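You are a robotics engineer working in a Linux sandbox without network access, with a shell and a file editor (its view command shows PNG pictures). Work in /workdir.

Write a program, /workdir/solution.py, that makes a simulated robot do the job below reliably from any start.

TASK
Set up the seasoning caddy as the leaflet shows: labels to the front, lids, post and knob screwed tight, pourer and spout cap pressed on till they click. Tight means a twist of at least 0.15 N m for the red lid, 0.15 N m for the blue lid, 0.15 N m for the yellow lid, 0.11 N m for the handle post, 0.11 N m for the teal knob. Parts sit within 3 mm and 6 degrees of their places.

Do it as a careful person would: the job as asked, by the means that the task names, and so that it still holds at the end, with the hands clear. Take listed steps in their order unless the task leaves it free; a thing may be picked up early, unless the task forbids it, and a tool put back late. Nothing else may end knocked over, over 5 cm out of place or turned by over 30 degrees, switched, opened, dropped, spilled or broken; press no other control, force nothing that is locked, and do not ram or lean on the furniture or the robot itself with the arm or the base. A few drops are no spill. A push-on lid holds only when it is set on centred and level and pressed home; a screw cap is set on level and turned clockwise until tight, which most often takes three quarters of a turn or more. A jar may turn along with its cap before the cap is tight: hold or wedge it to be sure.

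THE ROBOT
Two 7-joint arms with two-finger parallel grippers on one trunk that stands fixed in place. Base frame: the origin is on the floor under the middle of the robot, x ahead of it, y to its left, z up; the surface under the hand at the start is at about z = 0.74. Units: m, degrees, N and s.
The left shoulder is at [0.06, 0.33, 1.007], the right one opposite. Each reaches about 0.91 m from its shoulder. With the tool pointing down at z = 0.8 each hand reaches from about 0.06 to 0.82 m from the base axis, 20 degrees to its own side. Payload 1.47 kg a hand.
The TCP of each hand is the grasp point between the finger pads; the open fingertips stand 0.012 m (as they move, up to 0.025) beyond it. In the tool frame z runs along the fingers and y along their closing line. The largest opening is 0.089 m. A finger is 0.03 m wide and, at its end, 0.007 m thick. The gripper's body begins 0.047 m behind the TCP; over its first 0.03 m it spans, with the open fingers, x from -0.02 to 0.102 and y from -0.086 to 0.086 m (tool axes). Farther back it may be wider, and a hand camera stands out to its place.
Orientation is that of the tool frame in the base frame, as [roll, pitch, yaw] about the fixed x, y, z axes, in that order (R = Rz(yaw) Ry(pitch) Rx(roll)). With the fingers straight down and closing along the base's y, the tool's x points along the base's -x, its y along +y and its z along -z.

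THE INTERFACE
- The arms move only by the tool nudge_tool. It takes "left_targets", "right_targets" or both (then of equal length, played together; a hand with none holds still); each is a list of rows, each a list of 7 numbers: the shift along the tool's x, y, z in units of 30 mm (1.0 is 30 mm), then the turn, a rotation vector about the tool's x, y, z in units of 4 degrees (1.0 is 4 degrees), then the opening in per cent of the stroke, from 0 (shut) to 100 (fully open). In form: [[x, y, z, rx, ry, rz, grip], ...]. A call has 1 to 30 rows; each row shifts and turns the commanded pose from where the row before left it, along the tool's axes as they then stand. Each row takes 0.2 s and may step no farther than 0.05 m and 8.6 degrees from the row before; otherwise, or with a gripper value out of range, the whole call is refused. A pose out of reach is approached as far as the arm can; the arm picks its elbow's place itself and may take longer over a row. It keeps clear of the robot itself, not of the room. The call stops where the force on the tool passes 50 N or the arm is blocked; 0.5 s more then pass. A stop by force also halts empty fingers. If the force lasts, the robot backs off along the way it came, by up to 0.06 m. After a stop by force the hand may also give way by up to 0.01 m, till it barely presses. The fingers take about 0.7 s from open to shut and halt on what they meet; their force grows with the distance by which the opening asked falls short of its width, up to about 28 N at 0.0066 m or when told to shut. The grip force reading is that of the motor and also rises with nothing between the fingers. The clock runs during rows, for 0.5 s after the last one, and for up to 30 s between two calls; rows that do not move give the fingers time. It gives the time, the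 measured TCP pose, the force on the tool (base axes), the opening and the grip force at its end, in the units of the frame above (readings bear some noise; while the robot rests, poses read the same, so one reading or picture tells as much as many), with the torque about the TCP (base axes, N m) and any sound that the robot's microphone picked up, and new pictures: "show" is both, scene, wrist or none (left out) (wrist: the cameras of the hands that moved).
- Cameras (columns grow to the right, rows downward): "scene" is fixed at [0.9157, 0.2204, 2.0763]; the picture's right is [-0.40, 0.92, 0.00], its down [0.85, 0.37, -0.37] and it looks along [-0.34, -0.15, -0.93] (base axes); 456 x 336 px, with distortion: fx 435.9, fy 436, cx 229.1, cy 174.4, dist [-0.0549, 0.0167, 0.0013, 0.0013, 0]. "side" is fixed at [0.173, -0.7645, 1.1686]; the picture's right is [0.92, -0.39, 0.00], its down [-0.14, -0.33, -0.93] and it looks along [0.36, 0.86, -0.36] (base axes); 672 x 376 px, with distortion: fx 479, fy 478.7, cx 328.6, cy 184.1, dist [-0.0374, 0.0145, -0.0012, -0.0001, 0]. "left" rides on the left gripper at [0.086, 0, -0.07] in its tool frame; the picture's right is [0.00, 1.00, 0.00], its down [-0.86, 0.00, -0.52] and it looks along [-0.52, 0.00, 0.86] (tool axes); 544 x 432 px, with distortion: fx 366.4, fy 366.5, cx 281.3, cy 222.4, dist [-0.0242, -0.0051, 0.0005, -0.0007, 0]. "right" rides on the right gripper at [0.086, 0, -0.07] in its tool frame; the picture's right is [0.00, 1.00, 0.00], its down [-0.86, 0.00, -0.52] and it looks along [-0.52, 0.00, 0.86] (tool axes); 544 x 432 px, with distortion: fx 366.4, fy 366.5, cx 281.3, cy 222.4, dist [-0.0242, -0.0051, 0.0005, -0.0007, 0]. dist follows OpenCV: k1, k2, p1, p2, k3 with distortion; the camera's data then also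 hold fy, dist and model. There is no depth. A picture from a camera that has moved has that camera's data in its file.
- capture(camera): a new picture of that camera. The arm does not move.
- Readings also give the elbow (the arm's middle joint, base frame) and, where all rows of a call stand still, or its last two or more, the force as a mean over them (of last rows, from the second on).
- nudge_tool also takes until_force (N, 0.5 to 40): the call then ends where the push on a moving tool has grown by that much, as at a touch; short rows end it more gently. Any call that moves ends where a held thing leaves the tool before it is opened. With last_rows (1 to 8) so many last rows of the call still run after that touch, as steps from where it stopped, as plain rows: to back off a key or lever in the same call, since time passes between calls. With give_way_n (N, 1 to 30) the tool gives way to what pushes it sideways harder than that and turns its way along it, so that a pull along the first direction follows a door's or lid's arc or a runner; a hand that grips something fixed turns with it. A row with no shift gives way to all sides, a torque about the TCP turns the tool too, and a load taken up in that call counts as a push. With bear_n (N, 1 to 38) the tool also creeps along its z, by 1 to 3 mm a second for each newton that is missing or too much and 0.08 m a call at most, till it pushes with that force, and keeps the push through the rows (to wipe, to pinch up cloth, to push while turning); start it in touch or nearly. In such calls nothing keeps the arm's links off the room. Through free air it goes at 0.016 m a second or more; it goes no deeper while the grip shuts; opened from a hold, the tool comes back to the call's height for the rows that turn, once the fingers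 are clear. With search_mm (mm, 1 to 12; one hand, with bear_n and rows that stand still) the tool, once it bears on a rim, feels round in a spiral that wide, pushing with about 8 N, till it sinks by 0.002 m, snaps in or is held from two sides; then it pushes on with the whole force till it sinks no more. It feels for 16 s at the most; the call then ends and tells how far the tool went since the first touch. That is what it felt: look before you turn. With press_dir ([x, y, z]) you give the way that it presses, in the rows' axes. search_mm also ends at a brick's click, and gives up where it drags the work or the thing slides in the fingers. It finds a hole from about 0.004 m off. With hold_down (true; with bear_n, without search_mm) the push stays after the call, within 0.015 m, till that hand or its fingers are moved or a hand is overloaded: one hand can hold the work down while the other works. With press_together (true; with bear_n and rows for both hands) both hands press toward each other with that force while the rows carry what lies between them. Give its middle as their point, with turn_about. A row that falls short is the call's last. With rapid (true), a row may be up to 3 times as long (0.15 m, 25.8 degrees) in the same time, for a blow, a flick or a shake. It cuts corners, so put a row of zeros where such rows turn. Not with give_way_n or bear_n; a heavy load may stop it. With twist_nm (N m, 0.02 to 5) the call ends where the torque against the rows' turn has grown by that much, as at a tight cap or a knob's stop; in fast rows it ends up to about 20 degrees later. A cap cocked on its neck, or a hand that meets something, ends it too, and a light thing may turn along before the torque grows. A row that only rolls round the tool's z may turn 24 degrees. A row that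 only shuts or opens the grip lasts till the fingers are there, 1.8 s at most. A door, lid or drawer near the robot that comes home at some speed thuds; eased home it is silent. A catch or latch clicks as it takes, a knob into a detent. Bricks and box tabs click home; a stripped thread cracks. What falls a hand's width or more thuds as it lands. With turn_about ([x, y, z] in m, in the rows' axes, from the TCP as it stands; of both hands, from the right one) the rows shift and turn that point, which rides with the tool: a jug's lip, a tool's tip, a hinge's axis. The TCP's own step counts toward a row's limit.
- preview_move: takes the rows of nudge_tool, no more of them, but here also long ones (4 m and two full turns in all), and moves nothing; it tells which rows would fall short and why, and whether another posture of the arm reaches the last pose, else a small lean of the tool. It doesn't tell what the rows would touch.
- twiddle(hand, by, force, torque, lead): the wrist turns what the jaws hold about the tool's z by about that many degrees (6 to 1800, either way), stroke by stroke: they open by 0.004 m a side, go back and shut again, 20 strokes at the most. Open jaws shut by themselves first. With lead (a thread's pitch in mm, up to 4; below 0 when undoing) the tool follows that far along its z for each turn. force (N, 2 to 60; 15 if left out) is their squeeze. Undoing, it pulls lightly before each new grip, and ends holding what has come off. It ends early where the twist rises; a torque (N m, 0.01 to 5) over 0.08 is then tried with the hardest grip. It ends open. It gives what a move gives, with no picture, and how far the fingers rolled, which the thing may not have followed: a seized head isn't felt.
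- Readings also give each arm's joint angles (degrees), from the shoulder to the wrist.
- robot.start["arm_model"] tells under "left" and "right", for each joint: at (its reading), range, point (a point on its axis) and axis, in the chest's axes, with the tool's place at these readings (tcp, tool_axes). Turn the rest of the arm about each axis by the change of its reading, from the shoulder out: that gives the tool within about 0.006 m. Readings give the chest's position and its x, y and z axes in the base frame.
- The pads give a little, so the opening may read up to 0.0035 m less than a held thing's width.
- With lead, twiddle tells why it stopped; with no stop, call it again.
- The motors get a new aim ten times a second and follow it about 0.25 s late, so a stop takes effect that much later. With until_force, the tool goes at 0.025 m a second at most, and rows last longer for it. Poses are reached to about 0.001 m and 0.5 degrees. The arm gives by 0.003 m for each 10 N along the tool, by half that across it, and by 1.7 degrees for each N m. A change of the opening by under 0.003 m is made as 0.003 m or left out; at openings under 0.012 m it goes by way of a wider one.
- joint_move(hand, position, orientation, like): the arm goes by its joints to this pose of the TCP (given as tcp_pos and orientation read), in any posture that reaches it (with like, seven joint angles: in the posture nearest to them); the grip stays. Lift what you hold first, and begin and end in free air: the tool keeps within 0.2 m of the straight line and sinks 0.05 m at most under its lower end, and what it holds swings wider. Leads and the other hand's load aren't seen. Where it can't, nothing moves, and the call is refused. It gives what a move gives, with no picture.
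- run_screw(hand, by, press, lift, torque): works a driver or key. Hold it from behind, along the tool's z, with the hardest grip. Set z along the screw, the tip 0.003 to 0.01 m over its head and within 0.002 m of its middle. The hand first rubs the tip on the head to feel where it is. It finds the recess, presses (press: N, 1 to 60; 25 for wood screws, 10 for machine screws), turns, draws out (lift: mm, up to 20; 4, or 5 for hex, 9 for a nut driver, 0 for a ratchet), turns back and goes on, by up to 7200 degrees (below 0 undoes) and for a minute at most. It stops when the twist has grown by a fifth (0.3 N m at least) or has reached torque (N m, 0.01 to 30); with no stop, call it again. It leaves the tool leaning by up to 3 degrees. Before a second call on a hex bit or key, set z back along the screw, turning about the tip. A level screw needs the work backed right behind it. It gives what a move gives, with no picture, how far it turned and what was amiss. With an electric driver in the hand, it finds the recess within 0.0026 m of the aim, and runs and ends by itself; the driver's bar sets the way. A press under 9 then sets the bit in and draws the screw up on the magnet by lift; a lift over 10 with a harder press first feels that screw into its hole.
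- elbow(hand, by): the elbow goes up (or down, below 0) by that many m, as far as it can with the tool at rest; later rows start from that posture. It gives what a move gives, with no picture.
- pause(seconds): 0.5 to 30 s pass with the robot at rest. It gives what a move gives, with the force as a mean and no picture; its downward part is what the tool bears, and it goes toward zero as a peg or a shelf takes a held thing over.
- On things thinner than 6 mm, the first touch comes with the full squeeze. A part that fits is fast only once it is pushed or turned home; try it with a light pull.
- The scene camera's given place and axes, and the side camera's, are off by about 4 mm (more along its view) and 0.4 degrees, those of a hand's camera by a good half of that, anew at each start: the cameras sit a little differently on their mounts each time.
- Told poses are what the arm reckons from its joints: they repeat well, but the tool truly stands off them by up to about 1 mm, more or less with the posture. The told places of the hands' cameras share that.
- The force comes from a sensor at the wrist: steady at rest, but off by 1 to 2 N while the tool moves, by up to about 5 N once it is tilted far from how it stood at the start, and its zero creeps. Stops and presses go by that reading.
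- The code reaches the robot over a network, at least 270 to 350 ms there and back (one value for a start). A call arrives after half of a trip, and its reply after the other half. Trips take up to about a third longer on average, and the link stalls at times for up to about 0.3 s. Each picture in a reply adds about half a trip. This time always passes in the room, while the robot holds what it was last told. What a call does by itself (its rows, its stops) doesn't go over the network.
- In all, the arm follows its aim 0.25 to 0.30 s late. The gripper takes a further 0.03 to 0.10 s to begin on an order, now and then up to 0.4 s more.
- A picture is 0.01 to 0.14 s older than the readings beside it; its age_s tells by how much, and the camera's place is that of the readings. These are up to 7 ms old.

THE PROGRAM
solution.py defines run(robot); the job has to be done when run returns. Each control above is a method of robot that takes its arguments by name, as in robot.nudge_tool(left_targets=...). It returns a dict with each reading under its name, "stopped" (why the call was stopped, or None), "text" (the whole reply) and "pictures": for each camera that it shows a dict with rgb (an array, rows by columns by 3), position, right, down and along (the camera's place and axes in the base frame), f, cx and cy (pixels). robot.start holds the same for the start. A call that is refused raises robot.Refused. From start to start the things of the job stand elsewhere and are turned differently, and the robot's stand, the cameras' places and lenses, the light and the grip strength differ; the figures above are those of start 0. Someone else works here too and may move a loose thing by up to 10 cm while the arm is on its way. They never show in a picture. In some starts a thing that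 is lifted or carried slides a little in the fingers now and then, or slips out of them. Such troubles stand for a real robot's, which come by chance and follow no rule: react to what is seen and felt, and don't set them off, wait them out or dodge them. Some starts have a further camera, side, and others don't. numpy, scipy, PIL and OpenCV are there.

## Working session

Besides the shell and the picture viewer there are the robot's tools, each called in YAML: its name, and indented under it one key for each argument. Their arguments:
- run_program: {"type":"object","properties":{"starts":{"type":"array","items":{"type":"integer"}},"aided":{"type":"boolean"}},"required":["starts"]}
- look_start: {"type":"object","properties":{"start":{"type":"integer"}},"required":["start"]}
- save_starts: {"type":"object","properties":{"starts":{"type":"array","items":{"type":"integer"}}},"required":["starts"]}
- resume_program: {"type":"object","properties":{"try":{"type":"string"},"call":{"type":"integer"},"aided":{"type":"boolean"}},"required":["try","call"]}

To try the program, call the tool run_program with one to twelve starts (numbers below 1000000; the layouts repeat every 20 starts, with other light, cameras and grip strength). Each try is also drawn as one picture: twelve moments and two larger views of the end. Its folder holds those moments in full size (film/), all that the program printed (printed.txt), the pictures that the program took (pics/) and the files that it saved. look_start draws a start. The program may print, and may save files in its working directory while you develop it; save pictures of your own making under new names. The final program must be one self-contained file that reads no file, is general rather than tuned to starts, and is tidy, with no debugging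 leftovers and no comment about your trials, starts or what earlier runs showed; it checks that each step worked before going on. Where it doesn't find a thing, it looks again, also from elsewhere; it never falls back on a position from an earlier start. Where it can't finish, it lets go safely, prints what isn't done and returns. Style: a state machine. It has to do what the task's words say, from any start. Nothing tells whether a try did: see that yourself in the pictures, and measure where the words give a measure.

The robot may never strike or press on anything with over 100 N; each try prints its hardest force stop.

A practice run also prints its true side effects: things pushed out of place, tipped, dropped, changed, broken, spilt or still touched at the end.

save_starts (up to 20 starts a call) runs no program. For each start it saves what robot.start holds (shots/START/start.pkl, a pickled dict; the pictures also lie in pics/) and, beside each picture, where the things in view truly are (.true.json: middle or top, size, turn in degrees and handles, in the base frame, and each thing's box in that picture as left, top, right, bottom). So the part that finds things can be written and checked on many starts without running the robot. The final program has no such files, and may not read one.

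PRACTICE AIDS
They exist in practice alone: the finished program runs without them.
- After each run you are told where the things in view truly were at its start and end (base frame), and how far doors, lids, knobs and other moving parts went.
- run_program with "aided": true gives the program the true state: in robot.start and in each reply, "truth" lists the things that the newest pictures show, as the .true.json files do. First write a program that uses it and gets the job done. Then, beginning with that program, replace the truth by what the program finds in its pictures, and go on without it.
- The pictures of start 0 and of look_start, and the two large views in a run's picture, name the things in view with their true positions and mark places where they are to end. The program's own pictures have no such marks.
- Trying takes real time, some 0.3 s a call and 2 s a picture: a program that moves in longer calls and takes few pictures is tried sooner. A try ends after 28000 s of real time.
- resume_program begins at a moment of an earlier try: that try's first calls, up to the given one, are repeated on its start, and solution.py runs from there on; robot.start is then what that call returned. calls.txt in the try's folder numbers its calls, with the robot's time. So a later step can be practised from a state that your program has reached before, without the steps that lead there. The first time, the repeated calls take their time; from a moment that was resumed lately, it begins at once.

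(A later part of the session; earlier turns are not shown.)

```bash
cd /workdir; ls; wc -l dev/p*.py dev/hook.py; cat build.sh
```

```text
__pycache__
build.sh
data
dev
pics
runs
shots
solution.py
start0
tab.py
   159 dev/p1_kin.py
   174 dev/p2_shapes.py
    98 dev/p3_kinds.py
   322 dev/p4_vision.py
   370 dev/p5_scene.py
   281 dev/p6_plan.py
   239 dev/p7_body.py
    26 dev/p8_steps.py
   485 dev/p9_job.py
   117 dev/hook.py
  2271 total
#!/bin/bash
# build.sh            -> final program ; build.sh dev [STOPKIND] [snapfile] -> with the debugging hook
cd /workdir; cat dev/p[0-9]_*.py > solution.py
if [ "$1" = dev ]; then python3 - "$2" "$3" >> solution.py <<'P'
import sys,pickle,base64,zlib,os
stop,snap=sys.argv[1:3]
print('\nSTOP=%r'%(stop if stop!='-' else ''))
if snap:
    d=os.path.dirname(snap);n=d.split('start')[-1]
    import glob
    st=pickle.load(open(sorted(glob.glob('/workdir/runs/*_start%s/start.pkl'%n))[-1],'rb'))
    print('SNAP=%r'%base64.b64encode(zlib.compress(pickle.dumps((pickle.load(open(snap,'rb')),st)))).decode())
else: print('SNAP=None')
P
cat dev/hook.py >> solution.py; fi
python3 -m py_compile solution.py && wc -l solution.py
```

```bash
cd /workdir; cat dev/p3_kinds.py; cat dev/hook.py
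```

```text
TABLE = 0.74
POCKETS = {"garlic": (-125, "red"), "salt": (-55, "blue"), "pepper": (55, "yellow"), "cruet": (125, "green")}
LIDS = ("red lid", "blue lid", "yellow lid")
# Redness and blueness against the table, and the range of brightness against it, all on a log scale.
COLOURS = {"table": (0.0, 0.0, -0.2, 0.15), "red": (0.85, 0.08, -1.4, -0.2), "blue": (-0.28, 0.48, -1.35, -0.2),
           "yellow": (0.16, -0.75, -1.15, 0.05), "green": (-0.45, -0.25, -1.35, -0.3),
           "teal": (-0.75, 0.12, -1.3, 0.05), "wood": (0.19, -0.29, -1.1, 0.0), "black": (-0.02, 0.11, -3.0, -0.8),
           "white": (-0.045, 0.11, -0.4, 0.5), "glass": (-0.08, 0.09, -0.4, 0.35), "tan": (0.06, -0.08, -0.75, 0.0),
           "garlic": (0.065, -0.125, -0.7, 0.2), "salt": (-0.04, 0.1, -0.5, 0.45),
           "pepper": (-0.02, 0.04, -1.1, -0.3), "sauce": (0.09, 0.02, -1.2, -0.45)}
# What each shaker's contents look like through its mouth, on the same scales.
CONTENTS = {"garlic": (0.04, -0.06, -0.39), "salt": (-0.06, 0.13, -0.18), "pepper": (-0.04, 0.08, -0.65)}


def shaker(contents):
    return Shape(Prism(0, 4, 21), Prism(4, 65.8, 22.65, 3.5, colour=contents, edges="bst"),
                 Prism(65.8, 85.5, 17.75, edges="st"), Prism(85.5, 85.5, 18.7, colour="glass"),
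                 Prism(85.2, 85.2, 14.6, edges="t"), Prism(85.6, 85.6, 11, colour=contents))


def lid(colour):
    return Shape(Prism(0, 22.5, 21.9, colour=colour, edges="bst"))


SHAPES = {
    "caddy": Shape(Prism(0, 29.4, (159.8, 54.8), 2, colour="wood", edges="bt"), Prism(30, 44, 4, at=(0, 20)),
                   Prism(30, 57.4, 11, at=(0, -34), edges="t"),
                   *(mark for x, colour in POCKETS.values() for mark in (
                       Prism(29.2, 29.2, 24, 0, (x, 0), edges="t"), Prism(30, 30, (25, 11), 0, (x, -41), colour, "t"),
                       Prism(30, 30, (22, 6.4), 0, (x, -41), edges="t")))),
    "garlic": shaker("garlic"), "salt": shaker("salt"), "pepper": shaker("pepper"),
    "cruet": Shape(Prism(0, 2.5, 21), Prism(2.5, 77.5, 22.55, 5, colour="sauce", edges="bst"),
                   Prism(81.2, 81.2, 20.5, edges="t"), Prism(77.5, 94, 15, colour="sauce"),
                   Prism(95.9, 110, 12.15, colour="tan", edges="bst"), Prism(110, 112, 8.5, edges="t")),
    "post": Shape(Prism(0, 129.8, 12.45, colour="wood", edges="bst"), Prism(130, 142, 4, edges="s")),
    "spoon": Shape(Prism(0, 87, 4.9, colour="teal", edges="bs"),
                   Prism(-1, 5.7, 13.6, at=(0, 100), colour="teal", edges="t", facing_front=True)),
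    "knob": Shape(Prism(0, 17, 13.1, colour="teal", edges="bs"), Prism(17.5, 29.3, 20.4, colour="teal", edges="bs"),
                  Prism(29.3, 33.8, 16.6, colour="teal", edges="t")),
    "pourer": Shape(Prism(0, 16.7, 15.9, colour="green", edges="bst"), Prism(16.7, 38, 4.5, edges="s")),
    "red lid": lid("red"), "blue lid": lid("blue"), "yellow lid": lid("yellow"),
    "sifter": Shape(Prism(0, 7.5, 14), Prism(7.5, 15, 17.5, colour="white", edges="bs"),
                    Prism(15, 17, 16.2, colour="white", edges="t"), Prism(17, 17, 1.6, edges="t")),
    "cap": Shape(Prism(0, 18.8, 8.8, colour="black", edges="bst"), Prism(18.8, 22, 6, colour="black", edges="t")),
}
SIFTER_HOLES = np.vstack([0.0098 * heading(np.arange(0.0, 360.0, 45.0)), [0, 0, 0]]) + 0.017 * UP
# For things with like ends: a radius inside the bore at the foot, one on its rim, and how dark the bore is at least.
BORES = {"cap": (0.002, 0.0063, 0.45), **dict.fromkeys(LIDS, (0.016, 0.0208, 0.7))}
# In mm: a kind's width between the pads, the height at which they meet it, and how far the fingertips go past that.
# The spoon is gripped by its bowl or, if it has fallen over, by its handle.
GRIPS = {**dict.fromkeys(CONTENTS, (45.9, 54, 13)), "cruet": (45.9, 64, 14), "sifter": (34.3, 12, 7),
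         **dict.fromkeys(LIDS, (43.7, 14, 9)), "pourer": (31.6, 11, 7), "cap": (17.7, 13, 9),
         "post": (24.5, 110, 20), "knob": (42.2, 23, 19), "spoon": (27.5, 100, 10), "handle": (9.8, 66, 4)}
# The turn about its own axis after which a thing's shape is the same again; the others are round.
PERIODS = {"caddy": 360, "spoon": 360, **dict.fromkeys(POCKETS, 90)}


def resting(kind, lean=0.0):
    """A kind's pose on the table, upright or leaning over by that many degrees."""
    shape, R = SHAPES[kind], turn([1, 0, 0], lean)
    in_block = 0.005 * (kind == "spoon" and lean == 0)
    return pose([*-(R @ shape.middle)[:2], TABLE + in_block - (shape.wire @ R[2]).min()], R)


def leans_of(kind):
    """The leans at which a kind can come to rest on the table."""
    if kind == "spoon":
        return 0, 90, -90, 110, -110
    return (0, 90) if kind in ("pourer", "post", *POCKETS) else (0, 90, 180)


class Thing:
    def __init__(self, kind, T):
        self.kind, self.shape, self.pose = kind, SHAPES[kind], T
        # What it is mounted on, whether its way of resting is beyond doubt, and the way in which it is gripped.
        self.base, self.inspected, self.grip = None, kind not in ("cap", "spoon"), kind
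        # For each side of a bottle: how clearly a label's bars showed on it, and how squarely it was seen.
        self.bars, self.sights = np.zeros(4), np.zeros(4)
        # Its label's hue, and the weighted sum of the tints seen in its mouth, followed by the sum of the weights.
        self.label_hue, self.mouth = np.zeros(2), np.array([0, 0, 0, 1e-9])

    @property
    def middle(self):
        return outward(self.pose, self.shape.middle)

    @property
    def lies(self):
        return 45 < tilt_of(self.pose) < 135

    def flipped(self):
        """Its pose with its two ends changed over."""
        return self.pose @ pose(self.shape.high[2] * UP, turn([1, 0, 0], 180.0))

    def overlaps(self, other):
        return self.shape.gap(self.pose, other.shape, other.pose, 0.005) < -0.003 or np.linalg.norm(
            self.middle - other.middle) < 0.015


import pickle, sys, time as _time, traceback
_SHORT={'bamboo caddy base':'caddy','garlic shaker':'garlic','salt shaker':'salt','pepper shaker':'pepper','oyster sauce cruet':'cruet','sifter top':'sifter','red lid':'red lid','blue lid':'blue lid','yellow lid':'yellow lid','green pourer':'pourer','black spout cap':'cap','handle post':'post','teal knob':'knob','teal spice spoon':'spoon'}
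_LOG=open('log.txt','w',buffering=1);_J=[None];_N=[0];_ST=['']
_real_print=print
def log(*a): _real_print('%4d %6.0f'%(_N[0],_J[0].body.state['time'] if _J[0] else 0),*a,file=_LOG)
def print(*a):
    log('PRINT',*a)
    if sys.exc_info()[1] is not None and not isinstance(sys.exc_info()[1],Trouble): log(traceback.format_exc());_real_print('BUG')
    if not str(a[0]).startswith('Done'): _real_print(*a)
def _snap(J):
    S=J.scene;T=S.things
    return dict(n=_N[0],front=S.front,wall=S.wall,relief=S.relief.astype(np.int8),
      things=[(t.kind,t.pose,T.index(t.base) if t.base else None,t.inspected,t.bars,t.sights,t.label_hue,t.mouth) for t in T],
      todo=[(s.name,s.tries) for s in J.todo],cams={h:(c.mount,c.hue) for h,c in J.body.cameras.items()},grips=dict(J.body.grips))
_call=Body.call
def _c(self,control,**a):
    try: r=_call(self,control,**a)
    except Refusal as e:
        log('    REFUSED',str(e)[:90],'from',self.joints(a['hand']).round() if 'hand' in a else '','to',np.round(a.get('like',0)));raise
    _N[0]+=1
    h=a.get('hand') or ('left' if 'left_targets' in a else 'right')
    extra=[l for l in self.state['text'].splitlines() if l.startswith(('heard','fingers rolled'))]
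    if control=='joint_move':
        m=np.abs(self.joints(h)-a['like']).max()
        if m>6: extra.append('miss %.0f'%m)
    o={k:v for k,v in a.items() if k in('until_force','bear_n','search_mm','by')}
    if r or extra or o: log('   ',control,o,r[:70],extra,'z %.4f op %.4f F %s Mz %.2f'%(self.tool(h)[2,3],self.opening(h),np.round(self.force(h),0),self.twist(h)))
    return r
Body.call=_c
_look=Body.look
def _l(self,hand):
    v=_look(self,hand);J=_J[0];T=J.scene.things
    tr=[dict(t,kind=_SHORT.get(t['name'],t['name'])) for t in self.state.get('truth') or []]
    p=dict(v.picture);p['rgb']=cv2.imencode('.png',p['rgb'])[1]
    pickle.dump(dict(n=_N[0],state=_ST[0],hand=hand,picture=p,tool=v.tool,opening=v.opening,truth=tr,part=T.index(J.part) if J.part in T else None,hold=J.hold,snap=_snap(J)),_VIEWS);_VIEWS.flush()
    _J.append(tr);return v
Body.look=_l
_VIEWS=open('views.pkl','wb')
_follow=Body.follow
def _f(self,hand,poses,**o):
    r=_follow(self,hand,poses,**o)
    if poses and not r and np.linalg.norm((self.tool(hand)-poses[-1])[:3,3])>.0012: log('    MISS',np.round((self.tool(hand)-poses[-1])[:3,3]*1e3,1))
    return r
Body.follow=_f
def _err(t):
    c=[x for x in (_J[-1] if len(_J)>1 else []) if x['kind']==t.kind]
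    if not c: return ''
    x=min(c,key=lambda x:np.linalg.norm(t.middle-x['centre']))
    return 'err %s tilt %.1f/%.1f dyaw %.1f'%(np.round((t.middle-x['centre'])*1e3,1),tilt_of(t.pose),x['tilt'],wrap(yaw_of(t.pose)-x['yaw'],90 if t.kind in POCKETS else PERIODS.get(t.kind,1e-3)))
_refit=Scene.refit
def _r(self,t,views,shift=.006):
    p=t.pose;s=_refit(self,t,views,shift);J=_J[0]
    if s<SURE or t is J.part or (J.part and J.part.kind in [x.kind for x in J.todo] and t.kind==J.step.base) or np.abs(t.pose-p)[:3,3].max()>.003: log('    refit',t.kind,'%.2f'%s,'shown %.2f'%agreement(t.shape,t.pose,views,self.without(t))[1],'moved',np.round((t.pose-p)[:2,3]*1e3,1),_err(t))
    return s
Scene.refit=_r
_ro=Scene.reorient
def _o(self,t,views,leans):
    s=_ro(self,t,views,leans);log('    reorient',t.kind,len(views),'%.2f'%s,'axis %.0f'%math.degrees(math.atan2(*t.pose[[1,0],2])),_err(t),[x['yaw'] for x in _J[-1] if x['kind']==t.kind]);return s
Scene.reorient=_o
_mh=Job.measure_hold
def _m(self,view):
    r=_mh(self,view);log('    hold off %.1f'%(r*1e3),'x %.1f z %.1f'%tuple(self.hold[[0,2],3]*1e3),_err(self.part));return r
Job.measure_hold=_m
_tw=Body.twist
def _t(self,hand):
    r=_tw(self,hand)
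    if _ST[0]=='tighten' and sys._getframe(1).f_code.co_name=='tighten': _TQ.append(r)
    return r
Body.twist=_t;_TQ=[]
def _wrap(name):
    f=getattr(Job,name)
    @functools.wraps(f)
    def g(self):
        if _TQ: log('    torques',np.round(_TQ,2));_TQ.clear()
        _ST[0]=name;log(name,self.part.kind if self.part else '',self.hand or '',*(['tilt %.0f yaw %.0f q'%(180-tilt_of(self.stance.tool),yaw_of(self.stance.tool)),self.stance.q.round()] if name in('approach','seat','set_down') else []))
        if name=='choose' and self.part is None:
            pickle.dump(_snap(self),open('snap%03d.pkl'%_N[0],'wb'))
            if STOP and not any(s.kind==STOP for s in self.todo): return None
        return f(self)
    setattr(Job,name,g)
for _n in 'survey choose search inspect plan come_over approach grasp carry set_down seat feel_in settle screw tighten press check tick_off unscrew recover give_up finish'.split():
    if hasattr(Job,_n): _wrap(_n)
def run(robot):
    np.set_printoptions(suppress=True,linewidth=200)
    if SNAP:
        import base64,zlib
        s,start=pickle.loads(zlib.decompress(base64.b64decode(SNAP)));now=robot.start
        class R:
            def __getattr__(_,k): return getattr(robot,k)
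        r=R();r.start={**start,**{k:v for k,v in now.items() if k not in('pictures','arm_model')}}
        J=_J[0]=Job(r);S=J.scene;_N[0]=s['n'];S.front,S.wall,S.relief=s['front'],s['wall'],s['relief'].astype(int)
        S.things=[Thing(t[0],t[1]) for t in s['things']]
        for t,x in zip(S.things,s['things']): t.base=None if x[2] is None else S.things[x[2]];t.inspected,t.bars,t.sights,t.label_hue,t.mouth=x[3:]
        S.carve([]);J.todo=[st for n,_ in s['todo'] for st in leaflet() if st.name==n];J.body.grips=s['grips'];J.tours=1
        for h,c in J.body.cameras.items(): c.mount,c.hue=s['cams'][h]
        J.survey=J.choose
    else:
        J=_J[0]=Job(robot);st={k:v for k,v in robot.start.items() if k not in('pictures','truth')}
        st['pictures']={h:{k:v for k,v in robot.start['pictures'][h].items() if k!='rgb'} for h in HANDS}
        pickle.dump(st,open('start.pkl','wb'))
    try: J.run()
    except Exception: log(traceback.format_exc());_real_print(traceback.format_exc()[-700:])
    if UNDO and not J.todo:
        B=J.body
        for st in leaflet():
            if st.pitch and st.kind!='post':
                J.todo=[st];J.part=J.scene.of(st.kind)[0]
                try:
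                    J.come_over();J.approach();h=J.hand;idle=B.twist(h);B.set_opening(h,0);q=[]
                    for i in range(14):
                        B.nudge(h,np.radians([[0,0,0,0,0,-.7],[0]*6,[0]*6]));q.append(B.twist(h)-idle)
                    _real_print('UNDO',st.kind,np.round(q,2));J.let_go()
                except Trouble as e: _real_print('undo trouble',e)
        for h in HANDS: J.pilot.park(h)
UNDO=0
```

```bash
cd /workdir; cat dev/p9_job.py
```

```text
class Job:
    """A state machine. Each state is a method that does one thing, checks it and gives the next state."""

    MOST_TRIES, MOST_TROUBLES = 10, 25
    TOUR_SHIFTS = ((0.1, 0.06), (-0.06, -0.07), (0.12, -0.1), (0, 0))

    def __init__(self, robot):
        self.body, self.scene = Body(robot), Scene()
        self.planner = Planner(self.body, self.scene)
        self.pilot = Pilot(self.body, self.planner)
        self.todo = leaflet()
        self.tours = self.troubles = 0
        # The part in work, the hand that works on it, and that hand's stance and opening for the next touch.
        self.part = self.hand = self.stance = self.opening = None
        # Where the part is to be set down if that isn't on its base, and where it was taken from.
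        self.spot = self.origin = None
        # Its edges as they showed between the fingers, and the degrees by which it has been turned on its thread.
        self.edges, self.turned = None, 0.0
        # How often it has failed to go in since it was taken, and how far it has moved in the fingers.
        self.misses, self.slid = 0, 0.0

    def run(self):
        state = self.survey
        while state:
            try:
                state = state()
            except (Trouble, ArithmeticError, LookupError, TypeError, ValueError, cv2.error) as trouble:
                print(f"Trouble in '{state.__name__}': {trouble}")
                self.troubles += 1
                ends = {self.give_up: self.finish, self.finish: None}
                state = ends.get(state, self.recover if self.troubles < self.MOST_TROUBLES else self.give_up)

    @property
    def step(self):
        return next(step for step in self.todo if step.kind == self.part.kind)

    @property
    def base(self):
        return self.scene.of(self.step.base)[0]

    @property
    def hold(self):
        """The part's pose in the frame of the tool that holds it, or None."""
        load = self.pilot.loads.get(self.hand)
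        return load and load[1]

    def goal(self):
        side = label_sides(self.part)[0] if self.part.kind in POCKETS else 0
        return self.base.pose @ self.step.place @ standing([0, 0, 0], -90 * side)

    def survey(self):
        """Tours the table with both cameras and finds the things on it."""
        views = []
        for hand in HANDS:
            self.pilot.park(hand)
        for hand in HANDS[::-1]:
            self.body.set_opening(hand, WIDE)
            views += self.body.cameras[hand].calibrate([self.body.look(hand)] + self.pilot.tour(hand))
        self.scene.measure_table(views)
        self.scene.find(views)
        self.scene.verify(views)
        self.scene.fill(0.28)
        self.scene.carve(views)
        self.tours = 1
        return self.choose

    def choose(self):
        """Picks the next part in the leaflet's order; within one number, the one nearest to its place."""
        if not self.todo:
            return self.finish
        steps = [step for step in self.todo if step.number == self.todo[0].number]
        if self.scene.lost or {"caddy", *(step.kind for step in steps)} & set(self.scene.missing()):
            return self.search
        if self.part in self.scene.things and (self.hold is not None or self.part.base):
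            self.step.tries += 1
        else:
            def effort(step, thing):
                place = self.scene.of(step.base)[0].pose @ step.place
                return step.tries + np.linalg.norm(thing.middle - place[:3, 3])

            step, self.part = min(((step, thing) for step in steps for thing in self.scene.of(step.kind)
                                   if thing.base is None), key=lambda pair: effort(*pair))
            self.todo.sort(key=lambda other: other is not step)
            step.tries += 1
        if self.step.tries > self.MOST_TRIES:
            return self.give_up
        if self.hold is not None:
            return self.carry
        if self.part.base:
            return self.come_over if self.step.pitch or self.step.pressed else self.check
        return self.inspect

    def search(self):
        """Looks round the place where a thing was lost, or else over the whole table from new places."""
        if self.scene.lost:
            thing = self.scene.lost[0]
            views = self.pilot.overlook(thing.middle)
            self.scene.lost.remove(thing)
            if thing.kind == "caddy":
                self.scene.follow_caddy(thing, views)
            self.scene.verify(views, self.part if self.hold is not None else None)
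            self.scene.find(views, thing.middle[:2] - 0.17, thing.middle[:2] + 0.17)
        elif self.tours > 2 * len(self.TOUR_SHIFTS):
            return self.give_up
        else:
            shift = self.TOUR_SHIFTS[self.tours % len(self.TOUR_SHIFTS) - 1]
            views = [view for hand in HANDS for view in self.pilot.tour(hand, shift)]
            self.tours += 1
            if self.tours > len(self.TOUR_SHIFTS):
                self.scene.unsettled.update(self.scene.missing())
            self.scene.verify(views)
            self.scene.find(views)
        self.scene.carve(views)
        return self.choose

    def inspect(self):
        """Looks closely at what tells how the part rests and how it is turned."""
        part = self.part
        if not part.inspected:
            part.inspected = part.kind == "spoon" and not part.lies and self.look_at_bowl() or self.look_all_round()
            if not part.inspected:
                self.scene.lose(part)
        for side in label_sides(part) if part.kind in POCKETS and part.inspected else ():
            if len(label_sides(part)) > 1 and side in label_sides(part):
                self.look_for_label(side)
        return self.choose if self.scene.lost else self.plan

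    def look_from(self, point, ways):
        """A list with a close view of a point on the part, from one of these directions."""
        views = self.pilot.peek(point, [point + far * unit(way) for way in ways for far in (0.15, 0.2)])
        self.scene.verify(views, self.part)
        return views

    def look_all_round(self):
        """Finds how the part rests by looks from above and aslant, and tells whether it is there at all."""
        part = self.part
        above = self.look_from(outward(part.pose, part.shape.wire[:, 2].max() * UP) if not part.lies else part.middle,
                               [UP]) or self.look_from(part.middle, UP + 0.4 * heading(np.arange(0, 360, 60)))
        if above and self.scene.reorient(part, above, self.scene.leans(part.kind)) < UNSURE:
            return False
        leans = [lean for lean in self.scene.leans(part.kind) if not above or bool(lean % 180) == part.lies]
        sides = [part.pose[:3, 2], -part.pose[:3, 2]] if part.lies else heading(np.arange(0, 360, 60))
        views = above + self.look_from(part.middle, [UP + side for side in sides])
        if views and self.scene.reorient(part, views, leans) < UNSURE:
            return False
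        if views and part.kind in BORES and is_end_for_end(part, views[-1 if part.lies else 0]):
            part.pose = part.flipped()
            self.scene.refit(part, views)
        return part.kind != "spoon" or part.lies or self.look_at_bowl()

    def look_for_label(self, side):
        frame = side_of(self.part, side)
        ways = [unit([aside, -out, 1]) for out in (0.65, 0.95) for aside in (0, 0.45, -0.45)]
        eyes = [eye for eye in outward(frame, 0.26 * np.array(ways))
                if not self.scene.hides(eye, frame[:3, 3] - 0.018 * UP, 0.012, self.part)]
        views = self.pilot.peek(frame[:3, 3], eyes)
        self.scene.verify(views)
        if self.part.base:
            read_label(self.part, views, self.scene.without(self.part))

    def look_at_bowl(self):
        """Takes the spoon's pose from a look from straight above, and tells whether that worked."""
        for view in self.look_from(outward(self.part.pose, 0.1 * UP), [UP]):
            T, support = sight_bowl(self.part, view)
            if support > 0.5:
                self.part.pose = T
                return True
        return False

    def plan(self):
        """Finds a way to take the part to its place, if need be by way of a free spot on the table."""
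        part, step = self.part, self.step
        part.grip = "handle" if part.kind == "spoon" and part.lies else part.kind
        task = part, self.goal(), step.sunk, bool(step.pitch)
        unread = part.kind in POCKETS and len(label_sides(part)) > 1
        direct = None if unread else self.planner.transfer(*task)
        transfer = direct or self.planner.relay(*task)
        if not transfer:
            views = self.pilot.overlook(part.middle)
            self.scene.verify(views)
            self.scene.carve(views)
            raise Trouble(f"no way to take the {part.kind} to its place")
        self.hand, self.opening, self.stance = transfer.hand, transfer.opening, transfer.pick
        self.spot = None if direct else transfer.goal
        return self.approach

    def come_over(self):
        """Finds a stance on the axis of a part that sits on its base, to screw it or to press it on."""
        part, options = self.part, []
        for hand in HANDS:
            if self.step.pressed:
                top = pose((part.shape.high[2] + fingertips(0)) * UP, pointing_down(0))
                tools = [part.pose @ standing([0, 0, 0], yaw) @ top for yaw in turns_of(part)]
                found = [(WIDE / 2, stance) for stance in self.planner.stances(
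                    hand, tools, 0, self.scene.without(part, part.base), (0.035, 0.02))]
            else:
                found = self.planner.picks(hand, part, grasps(part)[0][1], turns_of(part))
            options += [(stance.cost + self.body.is_home(hand), hand, opening, stance) for opening, stance in found]
        if not options:
            raise Trouble(f"no hand gets over the {part.kind}")
        _, self.hand, self.opening, self.stance = min(options, key=lambda option: option[0])
        return self.approach

    def approach(self):
        """Comes down to hover over the part, looking on the way, and lines the hand up with it."""
        body, hand, part = self.body, self.hand, self.part
        kind, grasp = part.kind, np.linalg.solve(part.pose, self.stance.tool)
        down = self.pilot.set_out(hand, self.stance.q, self.opening)
        if not down:
            raise Trouble(f"no clear way to the {kind}")
        for corners in ([], down):
            body.glide(hand, corners)
            view = body.look(hand)
            self.scene.verify([view])
            if self.scene.lost or part.kind != kind:
                return self.recover
        if self.scene.refit(part, [view]) < UNSURE:
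            self.scene.lose(part)
            return self.recover
        self.stance = self.stance._replace(tool=part.pose @ grasp)
        body.glide(hand, [raised(self.stance.tool, self.stance.rise)])
        self.scene.unsettled.add(kind)
        if part.base and self.step.pressed:
            return self.press
        if body.lower(hand, self.stance.rise, self.stance.rise - 0.004) and (
                body.tool(hand) - self.stance.tool)[2, 3] > 0.002:
            raise Trouble(f"the fingers met something on their way down to the {kind}")
        return self.screw if part.base else self.grasp

    def is_gripped(self):
        return -0.005 < self.body.opening(self.hand) - width_of(self.part) < 0.003

    def grasp(self):
        """Shuts the fingers on the part and lifts it."""
        body, hand, part = self.body, self.hand, self.part
        body.set_opening(hand, 0)
        if not self.is_gripped():
            body.set_opening(hand, self.opening)
            part.inspected = False
            raise Trouble(f"the fingers don't have the {part.kind} by its width")
        view = body.look(hand)
        hold = np.linalg.solve(view.tool, part.pose)
        hold[1, 3] -= outward(hold, GRIPS[part.grip][1] / 1000 * UP)[1]
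        self.edges = imprint(part.shape, view.tool @ hold, view, self.scene.without(part))
        self.pilot.loads[hand] = part, hold
        self.origin, self.misses, self.slid = part.pose, 0, 0.0
        body.glide(hand, [raised(view.tool, self.stance.rise)], 0.01)
        self.measure_hold(body.look(hand))
        return self.carry

    def measure_hold(self, view):
        """Sees how the part sits in the fingers. Gives how far it has moved in them since the last look."""
        part, others = self.part, self.scene.without(self.part)
        if not self.is_gripped():
            raise Trouble(f"the {part.kind} has left the fingers")
        part.pose = before = view.tool @ self.hold
        if self.edges:
            part.pose = sight_slide(part, self.edges, view, others)
        if part.kind == "spoon":
            part.pose = sight_swing(part, view, others)
        if part.kind in POCKETS:
            read_label(part, [view], others)
        self.pilot.loads[self.hand] = part, np.linalg.solve(view.tool, part.pose)
        moved = np.linalg.norm(outward(part.pose, part.shape.wire) - outward(before, part.shape.wire), axis=1).max()
        self.slid += moved
        return moved

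    def carry(self):
        """Takes the part to hover over its place or, if it can't go there as it is held, over the table."""
        retake = self.misses >= 2 and self.part.kind != "spoon"
        first = [] if retake and self.spot is None else [self.spot]
        spots = self.planner.rests(self.part, yaw_of(self.goal()))
        for spot in itertools.chain(first, spots, [self.origin, raised(self.origin, 0.008)]):
            goal, sunk = (self.goal(), self.step.sunk) if spot is None else (spot, 0.0)
            for stance in self.planner.places(self.hand, self.part, self.hold, goal, sunk)[:3]:
                if self.pilot.travel(self.hand, stance.q):
                    self.stance, self.spot = stance, spot
                    return self.seat if spot is None else self.set_down
        raise Trouble(f"no way on with the {self.part.kind}")

    def set_down(self):
        """Lowers the part till it stands on the table, and lets go."""
        body, hand, part = self.body, self.hand, self.part
        if self.measure_hold(body.look(hand)) > 0.003:
            return self.choose
        body.lower(hand, self.stance.rise + 0.006, self.stance.rise - 0.006)
        part.pose = pose([*(body.tool(hand) @ self.hold)[:2, 3], self.spot[2, 3]], self.spot[:3, :3])
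        part.inspected = not self.misses and part.kind != "spoon"
        self.let_go()
        self.scene.verify([body.look(hand)], None if part.inspected else part)
        return self.choose

    def let_go(self):
        self.body.set_opening(self.hand, width_of(self.part) + PLAY)
        self.pilot.loads[self.hand] = None
        top = outward(self.part.pose, self.part.shape.wire)[:, 2].max()
        tips = outward(self.body.tool(self.hand), gripper(self.body.opening(self.hand)).wire)[:, 2].min()
        self.pilot.rise(self.hand, top - tips + 0.03)

    def seat(self):
        """Lines the part up with its base by one picture of both, and sets it in."""
        body, hand, part, step, base = self.body, self.hand, self.part, self.step, self.base
        place = np.linalg.solve(base.pose, self.stance.tool @ self.hold)
        view = body.look(hand)
        slid = self.measure_hold(view)
        self.scene.verify([view], part)
        if self.scene.lost:
            return self.recover
        if slid > 0.003:
            return self.choose
        if base.base:
            self.scene.refit(self.scene.top_of(base), [view], 0.004)
        aside = pose(0.002 * (self.misses > 1) * heading(120.0 * self.misses))
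        body.glide(hand, [aside @ raised(base.pose @ place @ np.linalg.inv(self.hold), self.stance.rise)])
        body.heard = ""
        body.lower(hand, self.height_left() + 0.003, self.height_left() - step.depth - 0.003, 5)
        body.ease_in(hand, self.height_left())
        return self.feel_in if self.is_on_rim() else self.settle

    def height_left(self):
        """How far the held part is above where it comes to rest on its base."""
        return (self.body.tool(self.hand) @ self.hold - self.goal())[2, 3] - self.step.rest

    def is_on_rim(self):
        """Whether the hand is too high for the part to be in its seat, even if it has slid in the fingers."""
        limit = max(0.0035, 0.45 * self.step.depth)
        if self.height_left() > limit:
            self.measure_hold(self.body.look(self.hand))
        return self.height_left() > limit

    def feel_in(self):
        """Feels for the seat with a part that is on its rim. The spoon would only swing, so it is lifted anew."""
        if self.part.kind != "spoon":
            self.body.feel_round(self.hand)
            self.body.ease_in(self.hand, self.height_left())
        if self.is_on_rim():
            self.misses += 1
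            raise Trouble(f"the {self.part.kind} doesn't go into the {self.base.kind}")
        return self.settle

    def settle(self):
        """Leaves the part in its seat, unless it is to be screwed and the fingers have it right for that."""
        part, step = self.part, self.step
        part.base, part.pose, self.turned = self.base, raised(self.goal(), step.rest), 0.0
        if step.pitch and self.hold[2, 2] < -0.999 and abs(self.hold[0, 3]) < 0.002 and self.slid < 0.003:
            self.pilot.loads[self.hand] = None
            return self.screw
        self.let_go()
        if step.pressed and "snap" in self.body.heard:
            return self.tick_off
        return self.come_over if step.pitch or step.pressed else self.check

    def screw(self):
        """Turns the part clockwise till it stops. One that stops at once sits askew on its thread."""
        for _ in range(4):
            stopped, turned = self.body.twiddle(self.hand, 1080, self.step.pitch)
            self.turned += turned
            if stopped:
                return self.tighten if self.turned > 200 else self.unscrew
        self.part.base, self.part.pose = None, raised(self.goal(), self.step.rest)
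        raise Trouble(f"the {self.part.kind} turns without getting tight")

    def tighten(self):
        """Twists on in small steps, reading the torque at rest, till it is well above what is asked."""
        body, hand, wanted = self.body, self.hand, self.step.torque
        tool = body.tool(hand)
        if self.planner.glides(hand, body.joints(hand), [tool @ standing([0, 0, 0], 30)]) is None:
            body.glide(hand, [tool @ standing([0, 0, 0], -35)])
        idle, torque, turned = body.twist(hand), 0.0, 0.0
        body.set_opening(hand, 0)
        while torque < wanted and turned < 30:
            degrees = np.clip((wanted - torque) / 0.25, 0.4, 1.3)
            body.nudge(hand, np.radians([[0, 0, 0, 0, 0, degrees], [0] * 6, [0] * 6]))
            torque, turned = max(torque, body.twist(hand) - idle), turned + degrees
        self.part.pose = self.goal()
        self.let_go()
        if torque < 0.65 * wanted:
            raise Trouble(f"the {self.part.kind} took only {torque:.2f} N m")
        return self.tick_off

    def press(self):
        """Presses on the part's top with the shut fingertips, harder and harder, till it clicks."""
        body, hand = self.body, self.hand
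        body.set_opening(hand, 0)
        body.heard = ""
        if not body.lower(hand, self.stance.rise + 0.006, self.stance.rise - 0.006):
            raise Trouble(f"the fingertips don't meet the {self.part.kind}")
        for force in (15, 22, 30, 38):
            if "snap" not in body.heard:
                body.hold_still(hand, 8, bear_n=force, give_way_n=2)
        if "snap" not in body.heard:
            body.follow(hand, between(body.tool(hand), raised(body.tool(hand), -0.016), 0.001), until_force=40)
        self.pilot.rise(hand, 0.045)
        body.set_opening(hand, WIDE / 2)
        if "snap" not in body.heard and self.step.tries < 3:
            raise Trouble(f"the {self.part.kind} didn't click")
        return self.tick_off if "snap" in body.heard else self.check

    def is_in_place(self, views):
        part = self.part
        if self.base.kind == "caddy":
            self.scene.refit(self.base, views, 0.003)
        part.pose = self.goal()
        return bool(views) and self.scene.refit(part, views, 0.003) > SURE

    def check(self):
        """Looks whether the part sits in its place, and turned as it should be."""
        part, base, right = self.part, self.base, True
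        eyes = part.middle + 0.2 * unit(UP + 0.5 * heading(np.arange(0, 360, 60)))
        if not (self.look_at_bowl() if part.kind == "spoon" else self.is_in_place([self.body.look(self.hand)])
                or self.is_in_place(self.pilot.peek(part.middle, eyes))):
            self.scene.lose(part)
            raise Trouble(f"the {part.kind} isn't on the {base.kind}")
        if part.kind in POCKETS:
            side = label_sides(part)[0]
            if part.bars[side] < LABELLED:
                self.look_for_label(side)
            right = label_sides(part)[0] == side
        if part.kind == "spoon":
            off = np.linalg.solve(self.goal(), part.pose)
            right = abs(yaw_of(off)) < 4 and np.linalg.norm(off[:3, 3]) < 0.005
        if right:
            return self.tick_off
        print(f"The {part.kind} sits the wrong way, so it is taken out again.")
        part.base = None
        return self.choose

    def tick_off(self):
        print(f"Done: {self.step.name}.")
        self.part.pose = self.part.pose if self.part.kind in POCKETS else self.goal()
        self.todo.remove(self.step)
        self.scene.unsettled.discard(self.part.kind)
        self.part = None
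        return self.choose

    def unscrew(self):
        """Frees a part that has jammed on its thread, to set it on anew."""
        self.body.twiddle(self.hand, -self.turned - 120, self.step.pitch)
        self.part.base, self.part.pose, self.spot = None, raised(self.goal(), self.step.rest), None
        self.step.tries += 1
        return self.grasp if self.step.tries <= self.MOST_TRIES else self.recover

    def recover(self):
        """Notes a part that has left the fingers, and takes the hand up out of the way."""
        if self.tours == 0:
            return self.survey
        if self.hold is not None:
            self.body.hold_still(self.hand, 4)
            self.part.pose = self.body.tool(self.hand) @ self.hold
            if not self.is_gripped():
                self.pilot.loads[self.hand] = None
                self.scene.lose(self.part)
        for hand in HANDS:
            if not self.body.is_home(hand):
                if not self.pilot.loads[hand] and self.body.grips[hand] == 0 and self.body.opening(hand) > 0.005:
                    self.body.set_opening(hand, self.body.opening(hand) + PLAY)
                self.pilot.rise(hand, np.clip(TABLE + 0.22 - self.body.tool(hand)[2, 3], 0.02, 0.08))
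        return self.choose

    def give_up(self):
        """Sets down what is held on a free spot, or else straight below the hand."""
        self.spot = self.origin
        with contextlib.suppress(Trouble):
            for _ in range(3):
                if self.hold is not None and self.carry() == self.set_down:
                    self.set_down()
        if self.hold is not None:
            self.body.lower(self.hand, self.body.tool(self.hand)[2, 3] - TABLE)
            self.let_go()
        return self.finish

    def finish(self):
        """Takes both hands out of the way, and reports."""
        for hand in HANDS:
            try:
                self.pilot.park(hand)
            except Trouble as trouble:
                print(f"The {hand} hand stays where it is: {trouble}")
        print("Not done: " + ", ".join(step.name for step in self.todo) + "." if self.todo else "The caddy is set up.")


def run(robot):
    Job(robot).run()
```

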